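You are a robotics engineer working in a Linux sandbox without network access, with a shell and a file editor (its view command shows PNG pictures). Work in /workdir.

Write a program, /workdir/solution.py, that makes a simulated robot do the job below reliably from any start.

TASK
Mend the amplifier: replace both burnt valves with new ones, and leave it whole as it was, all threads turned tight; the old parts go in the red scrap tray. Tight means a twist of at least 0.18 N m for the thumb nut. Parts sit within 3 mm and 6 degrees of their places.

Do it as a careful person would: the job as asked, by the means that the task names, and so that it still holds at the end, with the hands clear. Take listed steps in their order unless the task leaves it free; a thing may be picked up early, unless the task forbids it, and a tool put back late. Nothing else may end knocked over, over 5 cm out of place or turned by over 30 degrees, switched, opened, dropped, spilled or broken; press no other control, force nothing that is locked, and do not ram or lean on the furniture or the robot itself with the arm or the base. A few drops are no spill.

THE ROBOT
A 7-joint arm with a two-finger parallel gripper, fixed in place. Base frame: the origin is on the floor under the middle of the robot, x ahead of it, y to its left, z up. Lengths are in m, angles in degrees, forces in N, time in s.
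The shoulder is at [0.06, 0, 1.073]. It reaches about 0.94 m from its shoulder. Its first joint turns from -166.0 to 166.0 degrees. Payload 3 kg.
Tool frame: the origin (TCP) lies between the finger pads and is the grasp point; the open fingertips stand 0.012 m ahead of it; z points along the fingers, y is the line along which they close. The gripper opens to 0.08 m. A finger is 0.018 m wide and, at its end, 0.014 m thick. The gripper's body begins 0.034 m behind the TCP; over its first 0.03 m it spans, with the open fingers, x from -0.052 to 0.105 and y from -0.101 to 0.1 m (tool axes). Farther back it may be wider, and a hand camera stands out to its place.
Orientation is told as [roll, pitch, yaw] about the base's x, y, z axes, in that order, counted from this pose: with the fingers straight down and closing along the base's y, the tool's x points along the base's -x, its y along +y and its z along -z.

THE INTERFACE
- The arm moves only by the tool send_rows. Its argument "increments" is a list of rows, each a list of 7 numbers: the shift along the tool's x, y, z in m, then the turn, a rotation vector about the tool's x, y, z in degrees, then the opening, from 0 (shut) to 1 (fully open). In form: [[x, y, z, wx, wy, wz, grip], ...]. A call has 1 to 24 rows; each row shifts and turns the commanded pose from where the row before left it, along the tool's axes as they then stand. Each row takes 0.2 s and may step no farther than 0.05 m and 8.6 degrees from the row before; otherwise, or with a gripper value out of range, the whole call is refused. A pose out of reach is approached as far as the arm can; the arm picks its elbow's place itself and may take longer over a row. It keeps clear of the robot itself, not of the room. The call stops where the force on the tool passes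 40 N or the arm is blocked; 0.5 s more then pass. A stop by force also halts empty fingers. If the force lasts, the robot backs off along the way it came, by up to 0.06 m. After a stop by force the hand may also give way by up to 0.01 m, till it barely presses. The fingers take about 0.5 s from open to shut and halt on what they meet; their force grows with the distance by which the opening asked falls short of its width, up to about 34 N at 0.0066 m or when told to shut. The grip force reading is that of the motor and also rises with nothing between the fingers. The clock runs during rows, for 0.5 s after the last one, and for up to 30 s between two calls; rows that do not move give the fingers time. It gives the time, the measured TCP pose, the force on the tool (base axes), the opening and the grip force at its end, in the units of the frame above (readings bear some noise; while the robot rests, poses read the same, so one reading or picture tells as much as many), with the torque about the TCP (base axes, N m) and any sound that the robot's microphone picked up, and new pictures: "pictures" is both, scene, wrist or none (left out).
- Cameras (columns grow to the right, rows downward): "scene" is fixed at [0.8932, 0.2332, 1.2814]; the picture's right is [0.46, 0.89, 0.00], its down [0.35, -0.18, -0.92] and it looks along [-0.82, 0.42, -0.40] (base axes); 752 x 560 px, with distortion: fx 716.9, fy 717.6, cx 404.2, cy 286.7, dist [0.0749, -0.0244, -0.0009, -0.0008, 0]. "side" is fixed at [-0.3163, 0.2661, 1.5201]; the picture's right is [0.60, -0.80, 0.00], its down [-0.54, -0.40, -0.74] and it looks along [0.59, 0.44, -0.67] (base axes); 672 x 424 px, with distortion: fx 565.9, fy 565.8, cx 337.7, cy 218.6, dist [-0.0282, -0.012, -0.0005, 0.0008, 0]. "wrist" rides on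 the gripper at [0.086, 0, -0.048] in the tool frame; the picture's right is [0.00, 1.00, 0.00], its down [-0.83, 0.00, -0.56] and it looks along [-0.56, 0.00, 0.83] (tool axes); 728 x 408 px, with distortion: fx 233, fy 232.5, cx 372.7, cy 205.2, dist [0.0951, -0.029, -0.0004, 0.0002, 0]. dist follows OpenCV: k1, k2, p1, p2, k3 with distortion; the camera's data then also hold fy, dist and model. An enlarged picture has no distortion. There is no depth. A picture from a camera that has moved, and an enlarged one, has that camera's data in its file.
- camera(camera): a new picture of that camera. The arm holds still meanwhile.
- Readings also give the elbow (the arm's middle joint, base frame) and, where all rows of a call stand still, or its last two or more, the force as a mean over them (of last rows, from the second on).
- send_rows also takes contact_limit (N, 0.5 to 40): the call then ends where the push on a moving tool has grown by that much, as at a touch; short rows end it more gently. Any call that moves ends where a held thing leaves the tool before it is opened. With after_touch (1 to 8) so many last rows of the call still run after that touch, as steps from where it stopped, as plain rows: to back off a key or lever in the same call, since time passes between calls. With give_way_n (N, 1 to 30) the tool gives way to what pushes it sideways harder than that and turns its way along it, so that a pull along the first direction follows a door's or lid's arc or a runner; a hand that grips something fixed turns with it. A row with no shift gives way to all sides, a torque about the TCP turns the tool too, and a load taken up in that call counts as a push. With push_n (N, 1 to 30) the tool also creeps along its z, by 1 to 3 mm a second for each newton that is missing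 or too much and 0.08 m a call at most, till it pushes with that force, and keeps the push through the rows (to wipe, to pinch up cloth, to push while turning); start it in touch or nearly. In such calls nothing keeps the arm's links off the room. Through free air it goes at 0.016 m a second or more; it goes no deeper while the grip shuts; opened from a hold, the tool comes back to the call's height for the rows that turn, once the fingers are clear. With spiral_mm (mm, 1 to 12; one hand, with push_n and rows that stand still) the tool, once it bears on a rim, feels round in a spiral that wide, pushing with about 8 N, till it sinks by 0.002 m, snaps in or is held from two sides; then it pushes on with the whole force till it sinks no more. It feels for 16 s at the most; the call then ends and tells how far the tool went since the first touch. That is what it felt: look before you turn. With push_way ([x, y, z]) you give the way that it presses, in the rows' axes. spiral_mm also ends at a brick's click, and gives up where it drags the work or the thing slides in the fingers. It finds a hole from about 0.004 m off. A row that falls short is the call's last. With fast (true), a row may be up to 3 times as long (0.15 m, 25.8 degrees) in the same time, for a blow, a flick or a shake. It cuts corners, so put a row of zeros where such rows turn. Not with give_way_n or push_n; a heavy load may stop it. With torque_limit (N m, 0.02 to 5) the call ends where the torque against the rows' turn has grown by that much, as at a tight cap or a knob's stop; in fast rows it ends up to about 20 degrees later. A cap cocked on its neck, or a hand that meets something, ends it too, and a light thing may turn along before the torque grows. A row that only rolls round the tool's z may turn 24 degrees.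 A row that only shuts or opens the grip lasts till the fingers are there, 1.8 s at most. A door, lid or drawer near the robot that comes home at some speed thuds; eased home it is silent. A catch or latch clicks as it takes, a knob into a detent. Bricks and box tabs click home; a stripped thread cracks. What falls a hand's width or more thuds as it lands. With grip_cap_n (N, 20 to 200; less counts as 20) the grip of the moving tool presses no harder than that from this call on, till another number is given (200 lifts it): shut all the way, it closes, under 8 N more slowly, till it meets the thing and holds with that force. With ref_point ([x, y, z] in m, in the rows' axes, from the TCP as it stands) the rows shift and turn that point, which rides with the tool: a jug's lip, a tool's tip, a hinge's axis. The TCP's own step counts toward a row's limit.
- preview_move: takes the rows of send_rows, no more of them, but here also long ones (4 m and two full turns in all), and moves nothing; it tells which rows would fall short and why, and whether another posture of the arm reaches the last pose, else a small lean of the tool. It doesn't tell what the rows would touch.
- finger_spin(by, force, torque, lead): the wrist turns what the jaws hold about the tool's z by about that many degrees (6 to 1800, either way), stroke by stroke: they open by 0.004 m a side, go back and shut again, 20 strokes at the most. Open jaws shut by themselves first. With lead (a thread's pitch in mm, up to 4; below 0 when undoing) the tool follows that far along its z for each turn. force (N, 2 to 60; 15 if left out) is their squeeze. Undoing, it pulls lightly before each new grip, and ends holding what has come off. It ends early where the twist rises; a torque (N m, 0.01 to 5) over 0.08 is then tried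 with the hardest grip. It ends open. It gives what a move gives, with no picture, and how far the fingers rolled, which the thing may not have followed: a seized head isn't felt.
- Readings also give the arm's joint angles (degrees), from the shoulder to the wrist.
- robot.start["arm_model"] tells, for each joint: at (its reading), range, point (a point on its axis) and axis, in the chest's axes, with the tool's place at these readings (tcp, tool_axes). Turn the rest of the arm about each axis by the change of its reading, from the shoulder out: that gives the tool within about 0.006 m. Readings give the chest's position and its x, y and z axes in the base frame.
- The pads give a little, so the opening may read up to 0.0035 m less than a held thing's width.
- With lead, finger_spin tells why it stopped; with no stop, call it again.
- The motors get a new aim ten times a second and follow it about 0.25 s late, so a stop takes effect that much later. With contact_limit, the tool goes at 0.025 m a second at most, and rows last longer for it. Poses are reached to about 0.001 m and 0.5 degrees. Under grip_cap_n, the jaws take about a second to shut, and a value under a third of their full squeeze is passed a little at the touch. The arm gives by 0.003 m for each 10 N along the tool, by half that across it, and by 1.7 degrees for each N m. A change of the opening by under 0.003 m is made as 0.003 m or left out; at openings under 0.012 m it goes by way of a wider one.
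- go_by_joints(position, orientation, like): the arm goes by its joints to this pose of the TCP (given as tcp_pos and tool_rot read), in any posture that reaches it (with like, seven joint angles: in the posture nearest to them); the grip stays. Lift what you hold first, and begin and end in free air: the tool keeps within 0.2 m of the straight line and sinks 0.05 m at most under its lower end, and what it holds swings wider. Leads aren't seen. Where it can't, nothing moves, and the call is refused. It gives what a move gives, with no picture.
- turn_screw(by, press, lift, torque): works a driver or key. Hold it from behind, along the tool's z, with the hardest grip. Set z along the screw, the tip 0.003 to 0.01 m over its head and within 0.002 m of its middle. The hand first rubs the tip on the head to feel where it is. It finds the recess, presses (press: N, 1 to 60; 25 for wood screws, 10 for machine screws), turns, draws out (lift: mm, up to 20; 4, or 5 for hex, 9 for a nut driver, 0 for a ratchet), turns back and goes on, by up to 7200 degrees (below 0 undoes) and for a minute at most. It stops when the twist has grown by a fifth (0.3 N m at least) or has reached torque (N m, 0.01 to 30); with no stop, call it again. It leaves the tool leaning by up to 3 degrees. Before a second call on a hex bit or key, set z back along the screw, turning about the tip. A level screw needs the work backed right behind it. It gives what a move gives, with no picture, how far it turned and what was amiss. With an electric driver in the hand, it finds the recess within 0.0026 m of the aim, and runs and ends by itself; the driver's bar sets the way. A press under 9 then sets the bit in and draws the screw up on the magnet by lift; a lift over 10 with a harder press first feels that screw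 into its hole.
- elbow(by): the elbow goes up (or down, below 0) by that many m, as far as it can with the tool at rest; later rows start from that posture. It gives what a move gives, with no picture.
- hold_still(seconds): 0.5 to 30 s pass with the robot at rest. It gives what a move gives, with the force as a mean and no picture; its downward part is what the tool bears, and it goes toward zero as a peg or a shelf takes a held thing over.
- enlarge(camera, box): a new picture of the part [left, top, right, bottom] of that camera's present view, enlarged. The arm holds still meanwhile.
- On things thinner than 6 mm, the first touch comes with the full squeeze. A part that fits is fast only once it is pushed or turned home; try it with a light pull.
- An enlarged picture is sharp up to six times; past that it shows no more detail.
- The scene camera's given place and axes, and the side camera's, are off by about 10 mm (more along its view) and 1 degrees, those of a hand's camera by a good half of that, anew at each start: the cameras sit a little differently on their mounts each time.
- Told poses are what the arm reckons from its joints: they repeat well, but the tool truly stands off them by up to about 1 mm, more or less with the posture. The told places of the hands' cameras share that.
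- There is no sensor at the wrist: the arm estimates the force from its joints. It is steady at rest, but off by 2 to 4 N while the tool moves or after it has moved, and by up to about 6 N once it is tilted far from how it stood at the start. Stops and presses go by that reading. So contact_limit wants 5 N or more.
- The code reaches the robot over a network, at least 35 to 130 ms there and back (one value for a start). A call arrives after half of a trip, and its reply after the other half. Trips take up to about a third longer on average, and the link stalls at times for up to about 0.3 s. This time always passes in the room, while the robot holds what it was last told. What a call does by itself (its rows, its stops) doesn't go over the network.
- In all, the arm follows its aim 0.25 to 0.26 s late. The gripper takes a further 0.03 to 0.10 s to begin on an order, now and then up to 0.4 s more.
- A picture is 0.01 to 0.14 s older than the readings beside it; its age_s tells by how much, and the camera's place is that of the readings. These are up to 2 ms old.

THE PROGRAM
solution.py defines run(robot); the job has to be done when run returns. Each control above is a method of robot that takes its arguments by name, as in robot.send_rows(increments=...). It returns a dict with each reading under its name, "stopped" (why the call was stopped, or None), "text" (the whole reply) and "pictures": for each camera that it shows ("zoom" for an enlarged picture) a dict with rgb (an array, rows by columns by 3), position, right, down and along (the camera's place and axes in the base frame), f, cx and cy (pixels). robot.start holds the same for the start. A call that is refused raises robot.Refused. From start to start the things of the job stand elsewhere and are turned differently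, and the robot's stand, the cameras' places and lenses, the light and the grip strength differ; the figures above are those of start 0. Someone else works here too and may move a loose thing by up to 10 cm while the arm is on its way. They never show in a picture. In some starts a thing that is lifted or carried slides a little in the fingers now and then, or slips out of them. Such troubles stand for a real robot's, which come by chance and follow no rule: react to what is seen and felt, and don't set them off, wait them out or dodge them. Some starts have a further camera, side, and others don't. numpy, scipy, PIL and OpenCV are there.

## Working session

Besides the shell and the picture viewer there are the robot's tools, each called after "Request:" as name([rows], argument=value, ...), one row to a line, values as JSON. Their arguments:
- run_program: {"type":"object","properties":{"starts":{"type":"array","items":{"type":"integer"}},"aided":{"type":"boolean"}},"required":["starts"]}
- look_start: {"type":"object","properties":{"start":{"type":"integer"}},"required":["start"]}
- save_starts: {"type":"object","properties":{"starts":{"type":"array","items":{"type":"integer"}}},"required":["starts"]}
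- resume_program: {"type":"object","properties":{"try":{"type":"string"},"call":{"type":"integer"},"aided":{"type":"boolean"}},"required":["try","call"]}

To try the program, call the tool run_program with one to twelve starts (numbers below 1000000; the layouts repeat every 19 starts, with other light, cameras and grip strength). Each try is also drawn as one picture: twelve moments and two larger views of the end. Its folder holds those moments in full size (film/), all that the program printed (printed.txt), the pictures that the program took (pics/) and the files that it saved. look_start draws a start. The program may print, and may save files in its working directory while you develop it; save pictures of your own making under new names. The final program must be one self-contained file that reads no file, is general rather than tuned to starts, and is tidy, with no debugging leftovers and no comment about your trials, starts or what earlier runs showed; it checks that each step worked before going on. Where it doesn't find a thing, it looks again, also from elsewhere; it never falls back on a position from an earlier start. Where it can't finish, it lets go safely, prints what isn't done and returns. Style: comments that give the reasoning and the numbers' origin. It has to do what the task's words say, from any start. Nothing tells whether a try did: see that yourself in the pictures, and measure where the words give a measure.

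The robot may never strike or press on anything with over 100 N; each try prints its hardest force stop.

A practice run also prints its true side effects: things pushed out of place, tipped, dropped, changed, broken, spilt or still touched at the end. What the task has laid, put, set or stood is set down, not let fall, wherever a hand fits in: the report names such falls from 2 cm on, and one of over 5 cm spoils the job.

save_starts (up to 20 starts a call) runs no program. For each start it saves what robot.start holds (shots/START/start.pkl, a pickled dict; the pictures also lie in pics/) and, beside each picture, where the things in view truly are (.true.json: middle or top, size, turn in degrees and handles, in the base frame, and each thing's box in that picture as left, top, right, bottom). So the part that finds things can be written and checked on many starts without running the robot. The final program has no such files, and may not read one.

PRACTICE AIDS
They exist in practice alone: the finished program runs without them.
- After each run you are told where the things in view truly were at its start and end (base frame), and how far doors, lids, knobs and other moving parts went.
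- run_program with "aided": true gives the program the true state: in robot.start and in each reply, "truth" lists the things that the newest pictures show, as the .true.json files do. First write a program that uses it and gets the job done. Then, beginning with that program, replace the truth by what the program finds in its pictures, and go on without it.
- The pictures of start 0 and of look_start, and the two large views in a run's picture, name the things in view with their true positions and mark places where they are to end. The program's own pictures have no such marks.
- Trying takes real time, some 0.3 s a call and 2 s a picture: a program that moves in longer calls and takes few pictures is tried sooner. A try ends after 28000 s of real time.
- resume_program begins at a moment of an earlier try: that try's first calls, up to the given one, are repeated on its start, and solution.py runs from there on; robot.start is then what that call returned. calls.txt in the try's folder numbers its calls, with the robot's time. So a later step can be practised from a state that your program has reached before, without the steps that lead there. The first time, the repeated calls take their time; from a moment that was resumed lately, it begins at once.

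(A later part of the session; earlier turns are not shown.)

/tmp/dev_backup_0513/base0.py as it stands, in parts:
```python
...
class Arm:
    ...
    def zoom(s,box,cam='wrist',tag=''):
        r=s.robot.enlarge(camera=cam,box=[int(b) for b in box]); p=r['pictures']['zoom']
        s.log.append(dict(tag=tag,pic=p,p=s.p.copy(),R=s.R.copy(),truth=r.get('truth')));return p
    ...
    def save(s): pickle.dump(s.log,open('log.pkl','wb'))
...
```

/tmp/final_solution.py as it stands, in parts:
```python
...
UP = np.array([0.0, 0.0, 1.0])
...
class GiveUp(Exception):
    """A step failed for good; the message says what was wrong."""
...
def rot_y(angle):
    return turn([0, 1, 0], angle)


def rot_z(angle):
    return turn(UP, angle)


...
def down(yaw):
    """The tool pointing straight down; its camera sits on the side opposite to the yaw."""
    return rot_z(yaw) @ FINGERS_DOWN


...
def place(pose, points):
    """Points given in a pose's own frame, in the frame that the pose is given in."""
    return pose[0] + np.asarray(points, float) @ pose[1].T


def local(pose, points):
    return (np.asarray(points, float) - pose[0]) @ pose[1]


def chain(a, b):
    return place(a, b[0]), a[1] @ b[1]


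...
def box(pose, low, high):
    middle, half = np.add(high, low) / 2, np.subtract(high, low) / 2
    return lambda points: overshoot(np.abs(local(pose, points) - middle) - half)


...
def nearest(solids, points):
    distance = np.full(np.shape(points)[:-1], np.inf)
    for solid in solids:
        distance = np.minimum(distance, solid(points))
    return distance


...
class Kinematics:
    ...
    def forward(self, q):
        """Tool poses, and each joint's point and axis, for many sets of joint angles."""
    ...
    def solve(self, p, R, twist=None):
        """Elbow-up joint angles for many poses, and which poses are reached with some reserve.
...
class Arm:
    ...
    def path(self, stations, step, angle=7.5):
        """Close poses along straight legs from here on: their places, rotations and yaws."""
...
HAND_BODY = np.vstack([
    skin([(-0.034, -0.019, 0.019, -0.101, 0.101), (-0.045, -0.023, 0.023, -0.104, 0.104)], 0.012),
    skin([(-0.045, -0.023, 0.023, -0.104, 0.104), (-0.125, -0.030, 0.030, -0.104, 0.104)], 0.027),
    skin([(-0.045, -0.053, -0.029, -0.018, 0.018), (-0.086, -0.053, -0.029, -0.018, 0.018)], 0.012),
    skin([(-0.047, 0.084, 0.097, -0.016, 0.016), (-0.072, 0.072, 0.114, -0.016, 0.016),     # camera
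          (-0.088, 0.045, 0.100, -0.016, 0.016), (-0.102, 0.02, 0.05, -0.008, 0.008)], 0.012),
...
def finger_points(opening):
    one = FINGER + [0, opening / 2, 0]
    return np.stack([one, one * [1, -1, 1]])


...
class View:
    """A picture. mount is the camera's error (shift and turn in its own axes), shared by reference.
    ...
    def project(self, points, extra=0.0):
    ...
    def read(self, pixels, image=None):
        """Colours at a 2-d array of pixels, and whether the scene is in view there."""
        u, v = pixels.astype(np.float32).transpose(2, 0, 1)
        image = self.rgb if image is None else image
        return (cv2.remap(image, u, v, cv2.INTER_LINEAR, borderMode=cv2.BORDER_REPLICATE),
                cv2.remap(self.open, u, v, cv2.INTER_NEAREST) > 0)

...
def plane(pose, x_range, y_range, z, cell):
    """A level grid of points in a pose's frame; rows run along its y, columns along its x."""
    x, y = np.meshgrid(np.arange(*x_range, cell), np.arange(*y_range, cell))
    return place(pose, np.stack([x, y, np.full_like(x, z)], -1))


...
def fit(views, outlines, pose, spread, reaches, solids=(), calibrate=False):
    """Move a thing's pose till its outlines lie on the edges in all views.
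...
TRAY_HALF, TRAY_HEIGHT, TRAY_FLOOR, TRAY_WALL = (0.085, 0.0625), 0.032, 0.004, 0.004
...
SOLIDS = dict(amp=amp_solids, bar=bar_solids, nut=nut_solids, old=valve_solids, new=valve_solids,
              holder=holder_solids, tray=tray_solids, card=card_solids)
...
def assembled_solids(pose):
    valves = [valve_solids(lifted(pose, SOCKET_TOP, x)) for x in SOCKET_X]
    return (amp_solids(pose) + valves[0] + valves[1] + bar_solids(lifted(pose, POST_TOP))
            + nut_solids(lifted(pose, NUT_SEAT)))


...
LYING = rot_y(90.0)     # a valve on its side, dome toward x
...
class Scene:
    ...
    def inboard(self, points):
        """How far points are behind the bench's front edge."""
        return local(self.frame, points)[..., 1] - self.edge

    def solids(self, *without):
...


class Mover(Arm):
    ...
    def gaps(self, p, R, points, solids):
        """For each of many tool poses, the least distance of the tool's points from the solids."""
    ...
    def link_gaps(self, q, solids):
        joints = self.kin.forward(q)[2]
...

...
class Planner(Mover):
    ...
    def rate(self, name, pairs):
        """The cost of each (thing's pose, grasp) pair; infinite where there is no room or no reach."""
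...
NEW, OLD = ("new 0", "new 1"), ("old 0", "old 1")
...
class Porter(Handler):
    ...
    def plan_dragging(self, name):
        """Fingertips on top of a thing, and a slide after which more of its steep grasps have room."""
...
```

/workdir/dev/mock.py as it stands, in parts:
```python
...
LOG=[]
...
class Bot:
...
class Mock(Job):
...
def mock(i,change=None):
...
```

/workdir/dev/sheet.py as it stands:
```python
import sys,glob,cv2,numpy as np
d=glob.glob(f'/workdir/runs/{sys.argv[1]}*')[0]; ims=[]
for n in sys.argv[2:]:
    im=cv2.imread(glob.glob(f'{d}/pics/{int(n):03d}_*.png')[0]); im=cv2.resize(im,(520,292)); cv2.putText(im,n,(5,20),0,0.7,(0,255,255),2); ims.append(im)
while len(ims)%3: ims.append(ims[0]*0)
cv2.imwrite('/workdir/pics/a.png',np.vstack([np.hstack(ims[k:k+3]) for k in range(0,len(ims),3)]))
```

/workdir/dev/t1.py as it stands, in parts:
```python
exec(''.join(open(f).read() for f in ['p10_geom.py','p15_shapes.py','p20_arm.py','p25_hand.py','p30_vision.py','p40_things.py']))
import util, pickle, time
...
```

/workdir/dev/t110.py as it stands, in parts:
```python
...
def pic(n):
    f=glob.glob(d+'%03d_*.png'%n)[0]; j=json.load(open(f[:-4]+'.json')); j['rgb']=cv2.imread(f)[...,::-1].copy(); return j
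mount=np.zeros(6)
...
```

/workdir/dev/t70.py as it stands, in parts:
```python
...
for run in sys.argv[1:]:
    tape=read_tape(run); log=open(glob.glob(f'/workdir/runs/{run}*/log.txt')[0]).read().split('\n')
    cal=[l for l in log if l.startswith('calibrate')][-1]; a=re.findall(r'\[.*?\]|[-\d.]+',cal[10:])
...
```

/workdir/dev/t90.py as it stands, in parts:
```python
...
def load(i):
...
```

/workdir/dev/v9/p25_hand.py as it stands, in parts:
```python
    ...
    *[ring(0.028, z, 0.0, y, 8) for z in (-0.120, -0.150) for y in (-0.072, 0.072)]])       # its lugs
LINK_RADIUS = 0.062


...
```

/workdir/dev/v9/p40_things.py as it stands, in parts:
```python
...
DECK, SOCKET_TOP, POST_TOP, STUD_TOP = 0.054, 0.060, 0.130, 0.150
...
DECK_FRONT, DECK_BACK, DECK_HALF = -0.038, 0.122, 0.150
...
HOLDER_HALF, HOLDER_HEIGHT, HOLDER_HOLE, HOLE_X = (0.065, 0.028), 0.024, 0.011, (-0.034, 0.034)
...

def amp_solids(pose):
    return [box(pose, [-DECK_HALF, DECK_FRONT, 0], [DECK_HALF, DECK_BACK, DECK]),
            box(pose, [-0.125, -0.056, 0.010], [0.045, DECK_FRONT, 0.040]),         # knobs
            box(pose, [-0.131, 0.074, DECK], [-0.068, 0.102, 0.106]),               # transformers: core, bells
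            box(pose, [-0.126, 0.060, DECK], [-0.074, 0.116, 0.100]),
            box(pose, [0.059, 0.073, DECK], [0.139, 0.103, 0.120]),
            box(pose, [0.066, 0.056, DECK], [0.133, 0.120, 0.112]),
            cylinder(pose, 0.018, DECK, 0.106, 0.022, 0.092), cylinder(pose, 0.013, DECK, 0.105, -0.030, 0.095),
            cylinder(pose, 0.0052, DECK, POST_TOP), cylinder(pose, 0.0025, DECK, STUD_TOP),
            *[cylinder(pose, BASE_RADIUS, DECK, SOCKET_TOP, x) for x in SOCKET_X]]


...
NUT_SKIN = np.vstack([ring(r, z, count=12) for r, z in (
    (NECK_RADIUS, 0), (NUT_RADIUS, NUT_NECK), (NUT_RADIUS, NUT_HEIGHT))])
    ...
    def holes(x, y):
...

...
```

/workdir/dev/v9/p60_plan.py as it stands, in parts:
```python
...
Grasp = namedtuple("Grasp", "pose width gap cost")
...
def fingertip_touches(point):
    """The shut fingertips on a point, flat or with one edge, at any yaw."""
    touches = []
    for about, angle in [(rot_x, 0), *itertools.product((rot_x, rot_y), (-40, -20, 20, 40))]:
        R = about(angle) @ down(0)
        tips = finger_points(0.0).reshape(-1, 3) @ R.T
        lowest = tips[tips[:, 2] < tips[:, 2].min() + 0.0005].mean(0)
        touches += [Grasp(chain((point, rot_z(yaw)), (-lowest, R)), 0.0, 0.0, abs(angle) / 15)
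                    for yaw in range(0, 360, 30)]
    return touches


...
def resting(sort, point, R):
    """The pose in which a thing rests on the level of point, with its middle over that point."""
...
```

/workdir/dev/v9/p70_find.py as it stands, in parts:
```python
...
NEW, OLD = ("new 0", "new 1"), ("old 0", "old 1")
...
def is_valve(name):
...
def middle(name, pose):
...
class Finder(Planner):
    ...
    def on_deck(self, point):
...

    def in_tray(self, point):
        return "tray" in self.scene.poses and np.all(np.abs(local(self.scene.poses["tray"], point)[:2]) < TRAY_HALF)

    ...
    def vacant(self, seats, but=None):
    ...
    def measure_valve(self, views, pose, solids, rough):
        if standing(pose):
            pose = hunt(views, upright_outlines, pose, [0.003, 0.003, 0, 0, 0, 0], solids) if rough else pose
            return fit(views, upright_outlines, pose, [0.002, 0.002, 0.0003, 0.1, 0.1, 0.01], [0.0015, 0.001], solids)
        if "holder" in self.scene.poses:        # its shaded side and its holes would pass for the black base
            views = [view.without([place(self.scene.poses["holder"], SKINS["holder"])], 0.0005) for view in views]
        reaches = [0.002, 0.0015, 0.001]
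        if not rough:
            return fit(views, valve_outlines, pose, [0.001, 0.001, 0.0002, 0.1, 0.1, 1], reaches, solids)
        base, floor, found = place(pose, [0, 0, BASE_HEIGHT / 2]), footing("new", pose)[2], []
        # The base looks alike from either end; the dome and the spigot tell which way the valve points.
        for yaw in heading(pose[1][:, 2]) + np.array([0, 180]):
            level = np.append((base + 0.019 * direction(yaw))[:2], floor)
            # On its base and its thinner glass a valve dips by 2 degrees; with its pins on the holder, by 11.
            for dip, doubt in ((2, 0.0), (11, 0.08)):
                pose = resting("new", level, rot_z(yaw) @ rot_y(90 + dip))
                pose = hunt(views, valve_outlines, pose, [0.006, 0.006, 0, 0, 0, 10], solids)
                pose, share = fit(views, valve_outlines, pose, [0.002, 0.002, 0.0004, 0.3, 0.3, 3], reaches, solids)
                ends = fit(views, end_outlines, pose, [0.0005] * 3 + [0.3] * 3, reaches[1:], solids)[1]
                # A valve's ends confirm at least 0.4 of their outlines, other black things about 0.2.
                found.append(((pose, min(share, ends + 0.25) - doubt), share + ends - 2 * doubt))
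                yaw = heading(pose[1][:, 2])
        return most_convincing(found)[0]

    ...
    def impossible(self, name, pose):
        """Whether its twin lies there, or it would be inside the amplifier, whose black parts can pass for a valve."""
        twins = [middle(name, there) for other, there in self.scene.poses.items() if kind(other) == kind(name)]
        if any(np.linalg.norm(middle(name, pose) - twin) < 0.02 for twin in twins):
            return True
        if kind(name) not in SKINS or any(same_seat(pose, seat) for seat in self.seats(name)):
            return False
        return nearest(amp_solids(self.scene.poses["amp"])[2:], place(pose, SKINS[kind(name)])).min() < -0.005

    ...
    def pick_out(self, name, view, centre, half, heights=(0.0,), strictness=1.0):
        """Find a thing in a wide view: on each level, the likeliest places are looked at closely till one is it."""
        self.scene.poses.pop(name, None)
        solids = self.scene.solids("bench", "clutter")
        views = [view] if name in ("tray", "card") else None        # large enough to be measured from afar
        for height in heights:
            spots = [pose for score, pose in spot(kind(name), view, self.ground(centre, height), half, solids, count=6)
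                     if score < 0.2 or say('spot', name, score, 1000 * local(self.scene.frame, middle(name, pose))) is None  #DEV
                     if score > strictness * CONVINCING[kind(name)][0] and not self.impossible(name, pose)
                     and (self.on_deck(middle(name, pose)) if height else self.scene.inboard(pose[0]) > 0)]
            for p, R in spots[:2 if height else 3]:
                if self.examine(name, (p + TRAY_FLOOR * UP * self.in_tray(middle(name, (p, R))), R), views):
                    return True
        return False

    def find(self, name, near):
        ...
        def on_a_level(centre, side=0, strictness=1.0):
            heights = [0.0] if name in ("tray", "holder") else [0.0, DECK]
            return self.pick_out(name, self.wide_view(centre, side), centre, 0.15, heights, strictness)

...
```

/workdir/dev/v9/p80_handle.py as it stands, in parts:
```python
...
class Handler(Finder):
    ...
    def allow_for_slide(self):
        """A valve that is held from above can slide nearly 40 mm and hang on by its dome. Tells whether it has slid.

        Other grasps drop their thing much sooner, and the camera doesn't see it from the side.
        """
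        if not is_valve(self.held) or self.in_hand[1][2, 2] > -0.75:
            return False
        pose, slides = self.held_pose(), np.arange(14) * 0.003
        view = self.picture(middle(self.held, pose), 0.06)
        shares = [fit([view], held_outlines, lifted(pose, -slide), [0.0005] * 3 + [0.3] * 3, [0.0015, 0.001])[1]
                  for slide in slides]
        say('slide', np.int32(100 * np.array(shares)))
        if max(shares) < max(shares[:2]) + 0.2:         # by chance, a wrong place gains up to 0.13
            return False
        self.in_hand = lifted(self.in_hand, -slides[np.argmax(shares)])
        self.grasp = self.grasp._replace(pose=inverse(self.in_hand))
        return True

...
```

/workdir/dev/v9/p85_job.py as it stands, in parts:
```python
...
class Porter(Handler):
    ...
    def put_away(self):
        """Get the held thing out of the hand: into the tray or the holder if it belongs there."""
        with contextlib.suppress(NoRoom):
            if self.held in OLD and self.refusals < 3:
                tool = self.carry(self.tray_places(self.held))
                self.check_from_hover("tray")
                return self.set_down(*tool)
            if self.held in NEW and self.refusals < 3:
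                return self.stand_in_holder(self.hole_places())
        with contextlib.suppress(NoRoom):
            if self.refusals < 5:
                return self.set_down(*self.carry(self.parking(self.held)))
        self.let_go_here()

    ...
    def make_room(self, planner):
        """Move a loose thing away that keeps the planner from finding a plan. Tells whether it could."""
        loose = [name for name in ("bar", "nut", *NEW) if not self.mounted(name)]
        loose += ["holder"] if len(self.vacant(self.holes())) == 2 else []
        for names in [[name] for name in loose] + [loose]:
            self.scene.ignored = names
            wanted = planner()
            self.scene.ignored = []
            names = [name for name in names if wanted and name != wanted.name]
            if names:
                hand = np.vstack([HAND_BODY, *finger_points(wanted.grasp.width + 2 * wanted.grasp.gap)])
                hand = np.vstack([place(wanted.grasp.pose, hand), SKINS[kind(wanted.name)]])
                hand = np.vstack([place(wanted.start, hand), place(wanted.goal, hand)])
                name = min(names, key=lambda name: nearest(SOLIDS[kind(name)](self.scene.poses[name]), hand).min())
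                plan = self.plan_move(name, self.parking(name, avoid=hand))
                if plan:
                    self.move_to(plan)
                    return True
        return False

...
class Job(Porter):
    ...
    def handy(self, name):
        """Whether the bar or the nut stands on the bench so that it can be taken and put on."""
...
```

```bash
cd /workdir/dev; cat mock.py
```

```text
from lib import *
import traceback as _tb
LOG=[]
def say(*a):
    LOG.append(' '.join(str(np.round(x,2).tolist() if isinstance(x,(np.ndarray,np.floating,float)) else x) for x in a))
import lib; lib.say=say
class Bot:
    class Refused(Exception): pass
    def __init__(self,i):
        self.start=pickle.load(open(f'/workdir/shots/{i}/start.pkl','rb')); self.r=dict(self.start); self.n=0; self.short=0; self.rows=0
    def reply(self,p,R,opening,stopped=None,torque=0):
        self.n+=1
        return dict(tcp_pos=p,tool_rot=Rotation.from_matrix(R@FINGERS_DOWN).as_euler('xyz',degrees=True),**{'joint angles':self.q},wrist_force=[0,0,0],torque=[0,0,torque],opening=opening,stopped=stopped,text='snap')
    def send_rows(self,increments,**k):
        j=self.job; p,R=j.p,j.R; q=j.q[None]; over=0; fast=0
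        for r in increments:
            assert np.linalg.norm(r[:3])<=0.05 and np.linalg.norm(r[3:6])<=8.6 and 0<=r[6]<=1,r
            p=p+R@r[:3]; R=R@from_rotvec(r[3:6]); self.rows+=1; q0=q
            for _ in range(3):
                q=j.kin.toward(q,p,R)[0]
            fast=max(fast,np.abs(q-q0).max())
            for _ in range(30):
                c=np.clip(q,j.kin.low,j.kin.high)
                if np.abs(c-q).max()<0.3: break
                q=j.kin.toward(c,p,R,2*(c-q))[0]; over=max(over,np.abs(c-q).max())
            else: LOG.append('STUCK')
        if over>1: LOG.append('OVER%d'%over)
        if fast>20: LOG.append('FAST%d'%fast)
        self.q=q[0]
        o=increments[-1][6]*0.08
        if o<0.002 and j.grasp and not j.feeling: o=j.grasp.width-0.001
        return self.reply(p,R,o,torque=0.5)
    def hold_still(self,seconds): j=self.job; return self.reply(j.p,j.R,j.opening)
    def elbow(self,by):
        j=self.job; q=j.q[None]; t=j.kin.solve(j.p,j.R,j.here()[6])[0]
        for _ in range(40):
            n=j.kin.toward(q,j.p,j.R,np.clip(t-q,-8,8)*[0,0,1,0,0,0,0])[0]
            if np.any(n!=np.clip(n,j.kin.low,j.kin.high)): break
            q=n
        self.q=q[0]; return self.hold_still(1)
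    def finger_spin(self,by,force,torque,lead):
        j=self.job; return {**self.reply(j.p+(0.012 if by<0 else 0)*UP,j.R,0.025,'come off' if by<0 else 'twist'),'fingers rolled':900}
    def go_by_joints(self,position,orientation,like):
        LOG.append('BYJOINTS'); j=self.job; p=np.array(position); R=Rotation.from_euler('xyz',orientation,degrees=True).as_matrix()@FINGERS_DOWN
        self.q=np.array(like); return self.reply(p,R,j.opening)
class Mock(Job):
    feeling=False
    def picture(self,*a): return None
    def confirm(self,name): return True
    def allow_for_slide(self): return False
    def find_amp_again(self): self.close_views("amp",self.scene.poses["amp"])
    def impossible(self,*a): return False
    def lower(self,p,R,beyond=0):
        self.move(p,R); return 0.014 if self.feeling else 0.0
    def feel_top(self,*a):
        self.feeling=True; r=super().feel_top(*a); self.feeling=False; return r
    def measure(self,name,views,pose,rough=True):
        if is_valve(name) and not standing(pose): pose=resting('new',np.append(middle(name,pose)[:2],place(pose,VALVE_SKIN)[:,2].min()),rot_z(heading(pose[1][:,2]))@rot_y(92))
        if name=='nut' and not self.on_deck(pose[0]):
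            t=angle_between(pose[1][:,2],UP); pose=resting('nut',np.append(pose[0][:2],self.scene.bench),rot_z(heading(pose[1][:,2]))@rot_y(0 if t<45 else 90 if t<135 else 180))
        return pose,1.0
    def check_tray(self,names):
        self.look(self.scene.poses['tray'][0],0.125,0.24,self.front(),88)
        for n in names: self.scene.poses[n]=self.measure(n,None,self.scene.poses[n])[0]
    def locate_mark(self,name):
        p,R=self.scene.poses[name]; a=self.rng.uniform(0,360); self.look(p,0.035,0.15,a,48); self.scene.poses[name]=p,rot_z(a); return True
    def survey(self):
        self.rng=np.random.default_rng(self.i); P=self.P; amp=P['amp']; self.set_amp(amp); self.scene.poses.update(P)
        self.scene.clutter=[box(amp,[0.44,-0.25,0],[1.0,0.14,0.04]),box(amp,[-1,-0.22,0],[-0.19,0.4,0.04])]; self.scene.edge=-0.22
        az=self.kin.azimuth(amp[0]); self.travel(self.kin.shoulder*[1,1,0]+0.45*direction(az)+1.15*UP,down(az))
    def route(self,goal,worst=8.0):
        w=super().route(goal,worst)
        if w:
            p,R,t=self.path(w,0.012,6); miss=self.kin.follow(self.q,p,R)[1].sum()
            if miss>1: LOG.append('MISS%d'%miss)
        return w
    def grip(self,plan):
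        R=chain(plan.start,plan.grasp.pose)[1]
        g=local(self.scene.frame,middle(plan.name,plan.goal))
        bend=[wrist_bend(self.kin.solve(*chain(x,plan.grasp.pose))[0][0])[0] for x in (plan.start,plan.goal)]
        LOG.append('>%s c%.0f L%d%s%s'%(plan.name.replace(' ',''),plan.cost,angle_between(R[:,2],-UP),' end' if plan.grasp.width>0.07 else ' z%d'%(1000*plan.grasp.pose[0][2]) if is_valve(plan.name) and standing(plan.start) else '',' !' if self.caution<1 else '')+(' (%d,%d)'%tuple(1000*g[:2]) if plan.name=='holder' or plan.name in NEW and not standing(plan.goal) else '')+(' B%d/%d'%tuple(bend) if min(bend)<12 else ''))
        super().grip(plan)
def mock(i,change=None):
    del LOG[:]; b=Bot(i); j=Mock(b); b.job=j; j.i=i; j.P=pickle.load(open('/workdir/dev/layouts.pkl','rb'))[i]
    if change: change(j)
    t=time.time()
    try: j.mend(); res='OK'
    except Exception as e: res='FAIL '+(str(e) if isinstance(e,GiveUp) else ' / '.join(l.strip() for l in _tb.format_exc().split('\n')[-6:] if '^' not in l))
    print(i,res,'%ds %dcalls'%(time.time()-t,b.n),' '.join(l for l in LOG if l[0]=='>' or l.split()[0][:4] in('MISH','MISS','BYJO','SHOR','STUC','OVER','FAST')),flush=True)
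    return j
if __name__=='__main__':
    for i in map(int,sys.argv[1:]): mock(i)
```

```bash
cd /workdir/dev; python3 sheet.py 052_start628 275 280 282 286 290 296 298 300 310 312 314 325; sed -n 232,270p ../runs/052_start628/calls.txt | awk '{printf "%s:%s:%s ",$1,$2,substr($4,1,4)}'
```

```text
232:666.9:enla 233:671.3:send 234:672.3:send 235:673.7:send 236:677.4:send 237:677.4:enla 238:682.3:send 239:683.0:send 240:684.8:send 241:686.2:send 242:688.6:send 243:688.6:enla 244:689.9:send 245:690.9:send 246:693.2:send 247:693.5:enla 248:695.1:send 249:695.2:enla 250:697.2:send 251:697.2:enla 252:699.5:send 253:699.5:enla 254:701.3:send 255:701.4:enla 256:704.6:send 257:704.7:enla 258:709.6:send 259:710.6:send 260:711.5:send 261:712.9:send 262:714.7:send 263:714.8:enla 264:717.0:send 265:717.1:enla 266:725.6:send 267:725.6:enla 268:730.2:send 269:731.2:send 270:732.5:send 
```

View /workdir/pics/a.png

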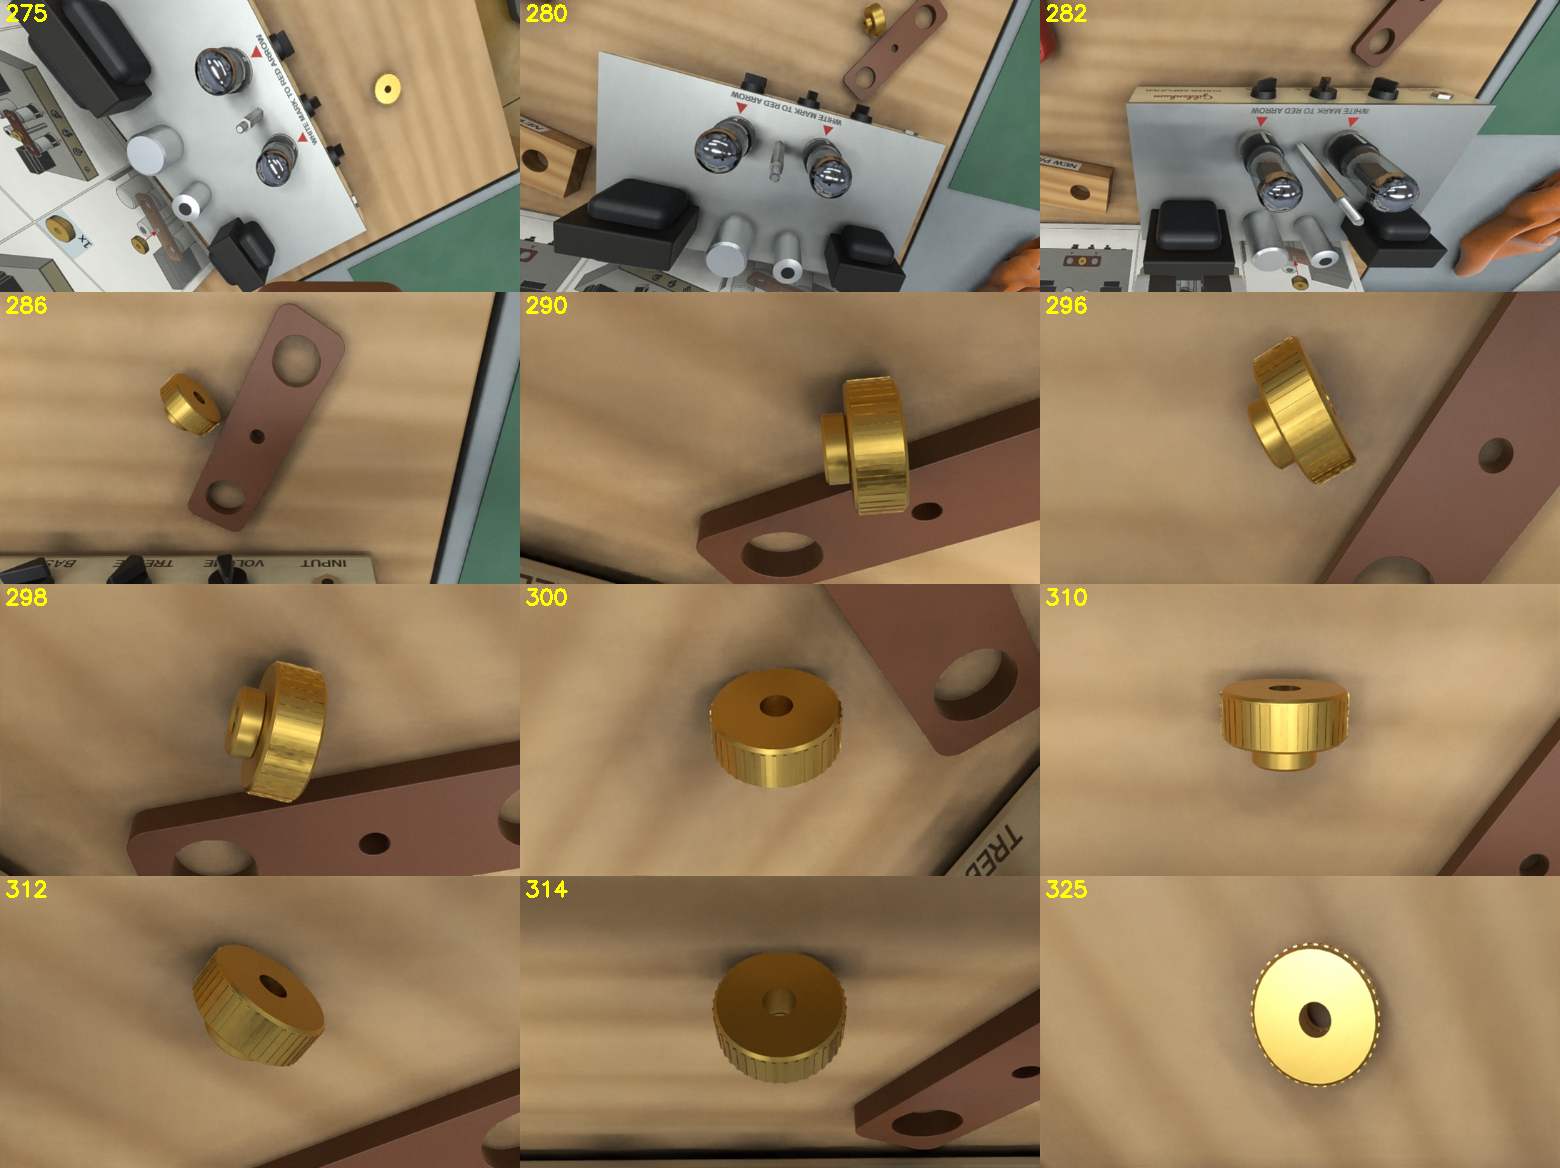

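```bash
cd /workdir/dev; cat > t120.py <<'E'
from lib import *
import json
def loadrun(run,true,cal):
    d=glob.glob(f'/workdir/runs/{run}*')[0]+'/pics/'
    def pic(n):
        f=glob.glob(d+'%03d_*.png'%n)[0]; j=json.load(open(f[:-4]+'.json')); j['rgb']=cv2.imread(f)[...,::-1].copy(); return j
    mount=np.zeros(6)
    amp,share=fit([View(pic(n),mount) for n in cal],whole_amp_outlines,true,[0.02,0.02,0.0005,0.03,0.03,5],[0.014,0.01,0.006,0.003,0.002,0.0015,0.001],assembled_solids(true),True)
    print('cal',share)
    return amp,lambda n,gains=1.0:View(pic(n),mount,gains)
if __name__=='__main__':
    amp,V=loadrun('052_start628',(np.array([0.562,0.477,0.74]),rot_z(-45)),[int(os.path.basename(f)[:3]) for f in sorted(glob.glob('/workdir/runs/052_start628/pics/*zoom.png'))[:6]])
    zs=[int(os.path.basename(f)[:3]) for f in sorted(glob.glob('/workdir/runs/052_start628/pics/*zoom.png'))[:6]]
    rows=[]
    for n,y in ((282,-0.038),(282,-0.047),(282,-0.054),(zs[3],-0.038),(zs[3],-0.047),(zs[3],-0.054)):
        v=V(n); x,z=np.meshgrid(np.arange(-0.15,0.08,0.0002),np.arange(0.055,0,-0.0002))
        im=np.uint8(v.read(v.project(place(amp,np.stack([x,np.full_like(x,y),z],-1))))[0]).copy()
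        for k in range(-150,80,10): cv2.line(im,((k+150)*5,0),((k+150)*5,12),(255,0,0),1); cv2.putText(im,str(k),((k+150)*5-10,24),0,0.35,(255,0,0),1)
        for k in range(10,55,10): cv2.line(im,(0,(55-k)*5),(1150,(55-k)*5),(0,200,255),1)
        rows.append(im)
    v=V(zs[1]); top=np.uint8(v.read(v.project(plane(amp,(-0.15,0.08),(-0.075,-0.02),0.027,0.0002)))[0])[::-1].copy()
    for k in range(-70,-20,10): cv2.line(top,(0,(-20-k)*5),(1150,(-20-k)*5),(0,200,255),1); cv2.putText(top,str(k),(2,(-20-k)*5),0,0.4,(255,0,0),1)
    util.save('/workdir/pics/a.png',np.vstack([r[:275,:1150] for r in (rows[0],rows[1],rows[3],rows[4],top)]))
E
python3 t120.py
```

```text
cal 0.9119176875271131
```

View /workdir/pics/a.png

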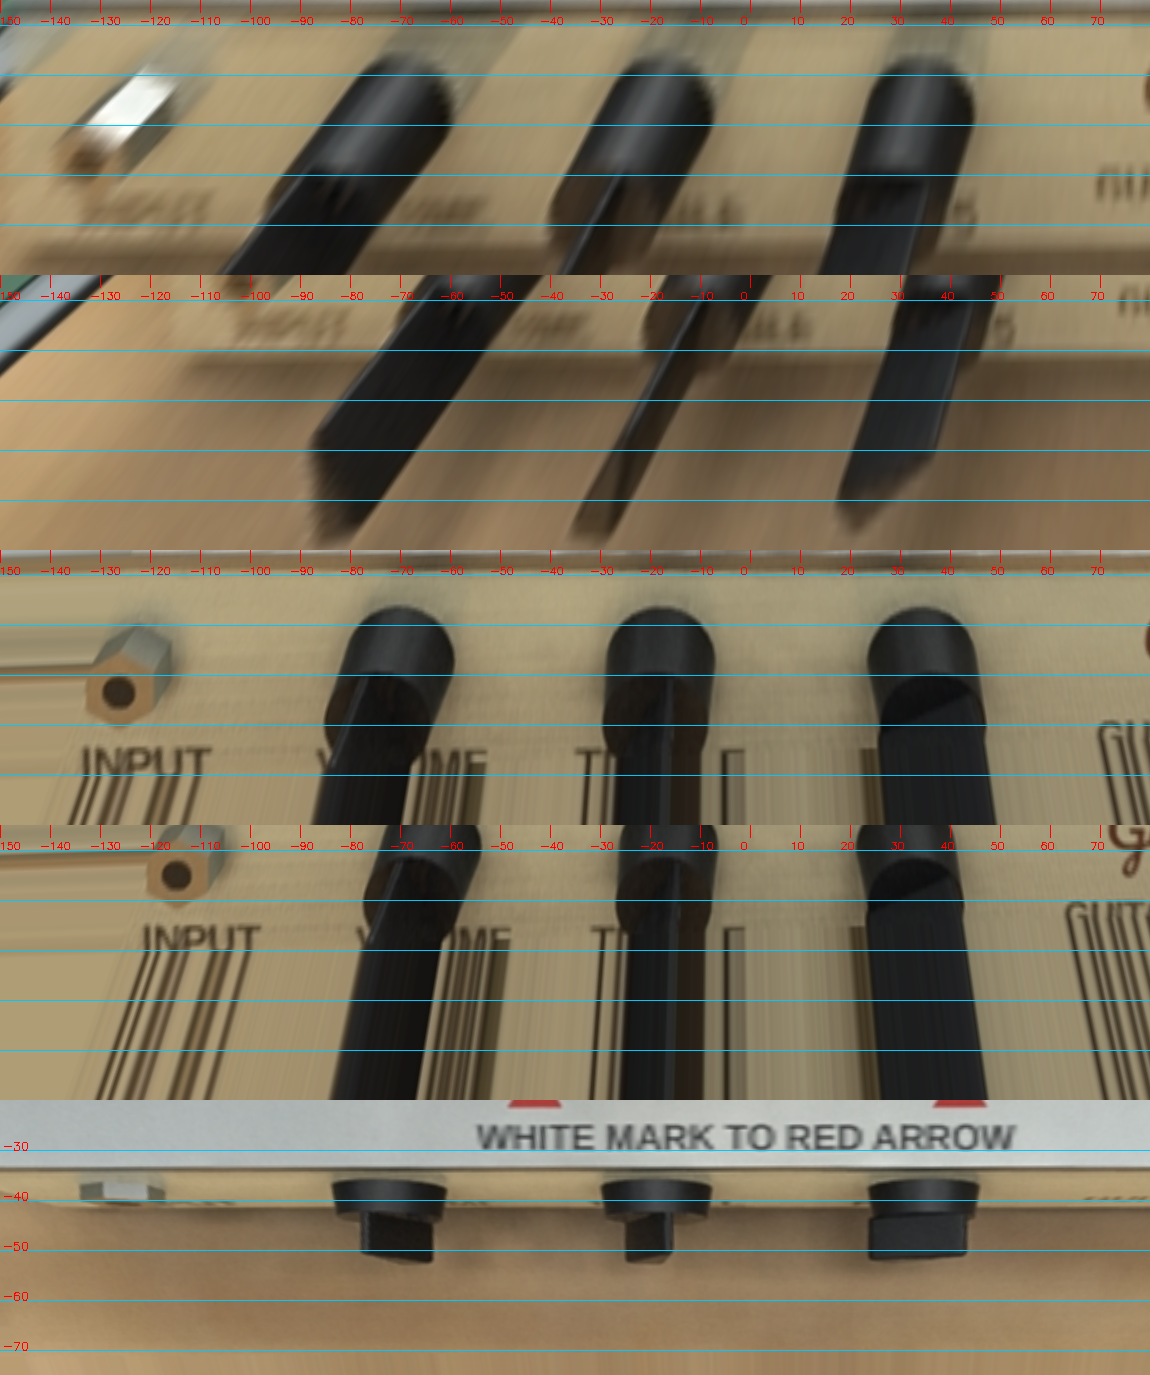

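```bash
cd /workdir/dev; cat ed.py; cat > /tmp/e.py <<'E'
def sub(f,a,b):
    s=open(f).read(); assert s.count(a)==1,(f,a,s.count(a)); open(f,'w').write(s.replace(a,b))
sub('p40_things.py','''def amp_solids(pose):
    return [box(pose, [-DECK_HALF, DECK_FRONT, 0], [DECK_HALF, DECK_BACK, DECK]),
            box(pose, [-0.125, -0.056, 0.010], [0.045, DECK_FRONT, 0.040]),         # knobs
            box(pose, [-0.131, 0.074, DECK], [-0.068, 0.102, 0.106]),               # transformers: core, bells
''','''def amp_solids(pose):
    knobs = [box(pose, [x - 0.011, DECK_FRONT - proud, 0.022], [x + 0.011, DECK_FRONT, 0.044])
             for x, proud in ((-0.122, 0.005), (-0.070, 0.016), (-0.018, 0.016), (0.034, 0.016))]
    return [box(pose, [-DECK_HALF, DECK_FRONT, 0], [DECK_HALF, DECK_BACK, DECK]), *knobs, *deck_solids(pose)]


def deck_solids(pose):
    return [box(pose, [-0.131, 0.074, DECK], [-0.068, 0.102, 0.106]),               # transformers: core, bells
''')
sub('p70_find.py','amp_solids(self.scene.poses["amp"])[2:]','deck_solids(self.scene.poses["amp"])')
sub('p70_find.py','''    def in_tray(self, point):''','''    def on_holder(self, point):
        x, y, z = local(self.scene.poses["holder"], point) if "holder" in self.scene.poses else np.zeros(3)
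        return abs(x) < HOLDER_HALF[0] and abs(y) < HOLDER_HALF[1] and z > HOLDER_HEIGHT

    def in_tray(self, point):''')
sub('p70_find.py','''        for height in heights:
            spots =''','''        borne = {0.0: lambda point: self.scene.inboard(point) > 0, HOLDER_HEIGHT: self.on_holder, DECK: self.on_deck}
        for height in heights:
            spots =''')
sub('p70_find.py','''(self.on_deck(middle(name, pose)) if height else self.scene.inboard(pose[0]) > 0)]''','''borne[height](middle(name, pose))]''')
sub('p70_find.py','''else [0.0, DECK]''','''else [0.0, HOLDER_HEIGHT, DECK]''')
sub('p70_find.py','''        if "holder" in self.scene.poses:        # its shaded side and its holes would pass for the black base
            views =''','''        if "holder" in self.scene.poses and not self.on_holder(middle("new", pose)):
            # Its shaded side and its holes would pass for the black base.
            views =''')
sub('p60_plan.py','''        touches += [Grasp(chain((point, rot_z(yaw)), (-lowest, R)), 0.0, 0.0, abs(angle) / 15)
                    for yaw in range(0, 360, 30)]
''','''        # Flat, they can also touch with just 4 mm of their width, and so keep off what is beside the thing.
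        for aside in (0.0,) if angle else (0.0, -0.005, 0.005):
            touches += [Grasp(chain((point, rot_z(yaw)), ([aside, 0, 0] - lowest, R)), 0.0, 0.0,
                              abs(angle) / 15 + 200 * abs(aside)) for yaw in range(0, 360, 30)]
''')
sub('p80_handle.py','''        if not is_valve(self.held) or self.in_hand[1][2, 2] > -0.75:
            return False
''','''        if not (is_valve(self.held) and self.held_from_above()):
            return False
''')
sub('p80_handle.py','''    def allow_for_slide(self):''','''    def held_from_above(self):
        return self.in_hand[1][2, 2] < -0.75

    def allow_for_slide(self):''')
sub('p85_job.py','''            if self.held in NEW and self.refusals < 3:
''','''            # Held from the side, it may have slid unseen; after one refusal it is laid down and taken anew.
            if self.held in NEW and self.refusals < (3 if self.held_from_above() else 1):
''')
sub('p85_job.py','''        loose += ["holder"] if len(self.vacant(self.holes())) == 2 else []
''','''        loose += [] if any(self.on_holder(middle(name, self.scene.poses[name])) for name in loose) else ["holder"]
''')
E
python3 /tmp/e.py; cat > t121.py <<'E'
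from mock import *
# the nut dropped somewhere, everything else still on the amplifier
def case(i,x,y,tilt,yaw,level=0.0):
    def change(j):
        s=j.survey
        def survey():
            s(); f=j.scene.frame; P=j.scene.poses
            pose=resting('nut',place(f,[x,y,0]) if not level else place(P['holder'],[x,y,HOLDER_HEIGHT]),f[1]@rot_z(yaw)@rot_y(tilt)); del P['nut']
            if nearest(j.scene.solids('bench'),place(pose,NUT_SKIN)+0.001*UP).min()<-0.0005: raise GiveUp('invalid')
            P['nut']=pose
        j.survey=survey
        adv=j.advance
        def advance(steps):
            if j.handy('nut'): raise GiveUp('recovered')
            adv(steps)
        j.advance=advance
    print(round(1000*x),round(1000*y),tilt,yaw,end=': '); mock(i,change)
    if any(l.startswith('DRAG ') for l in LOG): print('   ',[' '.join(l.split()[2:11]) for l in LOG if l.startswith('DRAG ')])
if __name__=='__main__':
  for a in sys.argv[1:]:
    i,x,y,tilt,yaw,*lv=map(float,a.split(',')); case(int(i),x/1000,y/1000,tilt,yaw,bool(lv))
E
time ./mk t121.py 16,15.6,-55,180,0 16,-18,-51.5,180,0 16,34,-51.5,0,0 16,8,-51.5,0,0 16,-18,-52,90,0 16,-44,-46,90,90 16,-70,-52,42,90 16,0,0,180,0,1 | cut -c1-330
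```

```text
import re,sys
def sub(fn,old,new,count=1):
    s=open(fn).read()
    assert s.count(old)>=1,(fn,'missing',old[:70])
    assert count!=1 or s.count(old)==1,(fn,'many',old[:70])
    open(fn,'w').write(s.replace(old,new))
def between(fn,a,b,new):
    s=open(fn).read(); i=s.index(a); j=s.index(b,i+1) if b else len(s)
    assert s.count(a)==1,(fn,'many',a)
    open(fn,'w').write(s[:i]+new+s[j:])
16 -55 180.0 0.0: 16 FAIL recovered 20s 53calls >bar c2 L0 >old0 c4 L29 z44 >old1 c5 L29 z44 B10/54 >nut c55 L29 ! B-21/34 >nut c33 L9 B15/8
34 -52 0.0 0.0: 16 FAIL recovered 3s 12calls >nut c14 L29 B-20/-23 FAST22
-18 -52 90.0 0.0: 16 FAIL invalid 0s 1calls 
-70 -52 42.0 90.0: 16 FAIL recovered 3s 12calls >nut c37 L27 B-13/-20 MISS1 FAST30
-18 -52 180.0 0.0: 16 FAIL recovered 23s 54calls >bar c2 L0 >old0 c4 L29 z44 >old1 c5 L29 z44 B10/54 >nut c55 L29 ! B-19/9 >nut c33 L9 B22/9
8 -52 0.0 0.0: 16 FAIL the hand has no room for the next step 41s 31calls >bar c2 L0 >old0 c4 L29 z44 >old1 c5 L29 z44 B10/54
-44 -46 90.0 90.0: 16 FAIL the hand has no room for the next step 46s 31calls >bar c3 L0 >old0 c4 L29 z44 >old1 c5 L29 z44 B10/54
0 0 180.0 0.0: 16 FAIL recovered 14s 33calls >nut c69 L0 >nut c50 L20 B2/13 >nut c36 L14 B-3/12
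real	2m7.276s
user	2m28.194s
sys	0m4.714s
```

```bash
cd /workdir/dev; cat > t122.py <<'E'
from mock import *
def setup(i,x,y,tilt,yaw):
    b=Bot(i); j=Mock(b); b.job=j; j.i=i; j.P=pickle.load(open('/workdir/dev/layouts.pkl','rb'))[i]; j.survey()
    f=j.scene.frame; P=j.scene.poses
    P['nut']=resting('nut',place(f,[x/1000,y/1000,0]),f[1]@rot_z(yaw)@rot_y(tilt))
    P['bar']=resting('bar',place(f,[-0.14,-0.14,0]),f[1])
    for k,n in enumerate(OLD): P[n]=resting('old',place(P['tray'],[0,0.05*k-0.025,TRAY_FLOOR]),P['tray'][1]@LYING)
    return j
if __name__=='__main__':
  for a in sys.argv[1:]:
    i,*r=map(float,a.split(',')); j=setup(int(i),*r); j.caution=0.3
    orig=j.plan
    def plan(name,grasps,starts,goals):
        c=j.rate(name,[(starts[0][0],g) for g in grasps]); print(a,'touches',len(grasps),'ok',np.isfinite(c).sum(),'goals',len(goals))
        return orig(name,grasps,starts,goals)
    j.plan=plan; del LOG[:]; t=time.time(); p=j.plan_dragging('nut'); print(LOG,p and p.cost,round(time.time()-t))
E
./mk t122.py 16,8,-51.5,0,0 16,-44,-46,90,90
```

```text
16,8,-51.5,0,0 touches 1584 ok 0 goals 12
['DRAGS nut 39 29 17.89 [-2.15, -0.64, 0.77]'] None 2
16,-44,-46,90,90 touches 792 ok 0 goals 4
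['DRAGS nut 32 5 17.98 [0.28, 3.74, 6.2]'] None 1
```

```bash
cd /workdir/dev; cat > t123.py <<'E'
from t122 import *
j=setup(16,8,-51.5,0,0); j.caution=0.3; f=j.scene.frame
for y in (-0.0606,-0.0656,-0.069,-0.072):
  for yaw in (90,270,75,105,60):
    p=place(f,[0.008,y,0.027]); R=down(yaw-45); P,RR=p[None],R[None]
    S=SOLIDS['amp'](f)
    fg=[round(1000*j.gaps(P,RR,finger_points(0).reshape(-1,3),[s])[0],1) for s in S]
    bg=[round(1000*j.gaps(P,RR,HAND_BODY,[s])[0],1) for s in S]
    q,ok=j.kin.solve(P,RR)
    print(y,yaw,np.round((R[:,0]@f[1]),1),'fing',min(fg),np.argmin(fg),'body',min(bg),np.argmin(bg),ok,np.round(1000*j.link_gaps(q,j.scene.solids('nut'))))
print(finger_points(0)[0].max(0),finger_points(0)[0].min(0))
E
python3 t123.py
```

```text
-0.0606 90 [ 0. -1.  0.] fing -2.0 3 body 2.7 11 [ True] [-6.]
-0.0606 270 [-0.  1.  0.] fing -2.0 3 body -1.8 11 [ True] [-6.]
-0.0606 75 [-0.3 -1.   0. ] fing -2.0 3 body 1.2 11 [ True] [-6.]
-0.0606 105 [ 0.3 -1.   0. ] fing -2.0 4 body 2.7 11 [ True] [-6.]
-0.0606 60 [-0.5 -0.9  0. ] fing -2.0 3 body 1.0 13 [ True] [-6.]
-0.0656 90 [ 0. -1.  0.] fing 1.9 3 body 7.6 11 [ True] [-1.]
-0.0656 270 [-0.  1.  0.] fing 1.9 3 body -1.0 11 [ True] [-1.]
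-0.0656 75 [-0.3 -1.   0. ] fing -2.0 3 body 5.5 11 [ True] [-1.]
-0.0656 105 [ 0.3 -1.   0. ] fing -2.0 4 body 7.0 0 [ True] [-1.]
-0.0656 60 [-0.5 -0.9  0. ] fing 1.2 3 body 1.0 13 [ True] [-1.]
-0.069 90 [ 0. -1.  0.] fing 5.2 3 body 10.9 11 [ True] [2.]
-0.069 270 [-0.  1.  0.] fing 5.2 3 body -1.2 11 [ True] [2.]
-0.069 75 [-0.3 -1.   0. ] fing 0.2 3 body 7.0 0 [ True] [2.]
-0.069 105 [ 0.3 -1.   0. ] fing 0.2 4 body 7.0 0 [ True] [2.]
-0.069 60 [-0.5 -0.9  0. ] fing 1.9 3 body 2.2 13 [ True] [2.]
-0.072 90 [ 0. -1.  0.] fing 8.3 3 body 13.6 14 [ True] [5.]
-0.072 270 [-0.  1.  0.] fing 8.3 3 body -2.5 11 [ True] [5.]
-0.072 75 [-0.3 -1.   0. ] fing 3.2 3 body 7.0 0 [ True] [5.]
-0.072 105 [ 0.3 -1.   0. ] fing 3.2 4 body 7.0 0 [ True] [5.]
-0.072 60 [-0.5 -0.9  0. ] fing 1.9 3 body 4.5 13 [ True] [5.]
[0.0105 0.0265 0.012 ] [-0.0105  0.     -0.034 ]
```

```bash
cd /workdir/dev; cat > t124.py <<'E'
from t122 import *
for i in (16,3):
    j=setup(i,8,-51.5,0,0); p,R,J=j.kin.forward(j.q[None])[:3]; print(np.round(1000*local((p[0],R[0]),J[0]),0))
E
python3 t124.py; grep -n -A8 "def link_gaps" p50_motion.py
```

```text
[[ 450.   -0.   77.]
 [ 450.   -0.   77.]
 [ 556.   -4. -221.]
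 [ 479.   -4. -248.]
 [  88.   -1. -207.]
 [  88.   -1. -207.]
 [   0.   -0. -100.]]
[[ 450.   -0.   77.]
 [ 450.   -0.   77.]
 [ 556.  -27. -220.]
 [ 478.  -26. -247.]
 [  88.   -6. -207.]
 [  88.   -6. -207.]
 [   0.    0. -100.]]
60:    def link_gaps(self, q, solids):
61-        joints = self.kin.forward(q)[2]
62-        links = np.concatenate([np.linspace(joints[:, 3], joints[:, 5], 8, axis=1),
63-                                np.linspace(joints[:, 5], joints[:, 6], 3, axis=1)], 1)
64-        return nearest(solids, links).min(1) - LINK_RADIUS
65-
66-    def body_gaps(self, p, R, q, solids):
67-        """The same for the hand's body and the arm's links."""
68-        return np.minimum(self.link_gaps(q, solids), self.gaps(p, R, HAND_BODY, solids))
```

```bash
cd /workdir/dev; cat > /tmp/e.py <<'E'
from ed import *
sub('p50_motion.py','''        return nearest(solids, links).min(1) - LINK_RADIUS
''','''        return (nearest(solids, links) - ([LINK_RADIUS] * 10 + [FLANGE_RADIUS])).min(1)
''')
sub('p25_hand.py','LINK_RADIUS = 0.062\n','LINK_RADIUS, FLANGE_RADIUS = 0.062, 0.050\n')
E
PYTHONPATH=. python3 /tmp/e.py; (time ./mk t121.py 16,8,-51.5,0,0 16,-44,-46,90,90 3,15.6,-55,180,0 10,8,-51.5,180,0 2,-44,-51.5,0,0 0,8,-46,90,270 ) 2>&1 | cut -c1-330; sed -n 1,60p t116.py
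```

```text
8 -52 0.0 0.0: 16 FAIL recovered 38s 38calls >bar c2 L0 >old0 c4 L29 z44 >old1 c5 L29 z44 B10/54
    ['[4.74, -64.21, 27.0] [0.0, 0.0, -1.0] [0.0, -110.0, 0.0]']
16 -55 180.0 0.0: 3 FAIL recovered 44s 73calls >bar c2 L0 >old0 c4 L39 z44 >old1 c6 L29 z44 B8/52 >nut c59 L20 B30/-27 MISS4 STUCK OVER1 STUCK STUCK OVER3 STUCK OVER3 STUCK STUCK STUCK STUCK OVER2 >nut c35 L0 B11/12 >nut c23 L19 B-19/-4 MISS8 OVER18 FAST38
    ['[14.31, -64.38, 26.25] [0.0, 0.0, -1.0] [0.0, -110.0, 0.0]']
-44 -52 0.0 0.0: 2 FAIL recovered 21s 38calls >bar c2 L0 >old0 c3 L39 z44 >old1 c4 L29 z44 MISS1
    ['[-44.0, -65.6, 27.0] [0.0, 0.0, -1.0] [55.0, -95.26, 0.0]']
-44 -46 90.0 90.0: 16 FAIL the hand has no room for the next step 44s 31calls >bar c3 L0 >old0 c4 L29 z44 >old1 c5 L29 z44 B10/54
8 -52 180.0 0.0: 10 FAIL recovered 36s 60calls >bar c2 L0 >old0 c4 L39 z44 >old1 c5 L19 z44 >nut c53 L20 B14/-21 >nut c17 L29 B63/-17
    ['[8.0, -65.6, 22.75] [0.0, 0.0, -1.0] [-0.0, -110.0, 0.0]']
8 -46 90.0 270.0: 0 FAIL the hand has no room for the next step 46s 31calls >bar c2 L0 >old0 c4 L29 z44 >old1 c4 L29 z44

real	2m7.685s
user	3m41.814s
sys	0m6.245s
from lib import *
import lib
old=Finder.measure_valve; of=fit
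def spy(*a,**k):
    r=of(*a,**k)
    if a[1] in(end_outlines,valve_outlines): print('   ',a[1].__name__,round(r[1],2),int(heading(r[0][1][:,2])),int(angle_between(r[0][1][:,2],UP)-90))
    return r
lib.fit=spy
for run in sys.argv[1:]:
    j=Job(replay(run,46))
    try: j.survey()
    except BaseException as e: print('ended',repr(e)[:80])
```

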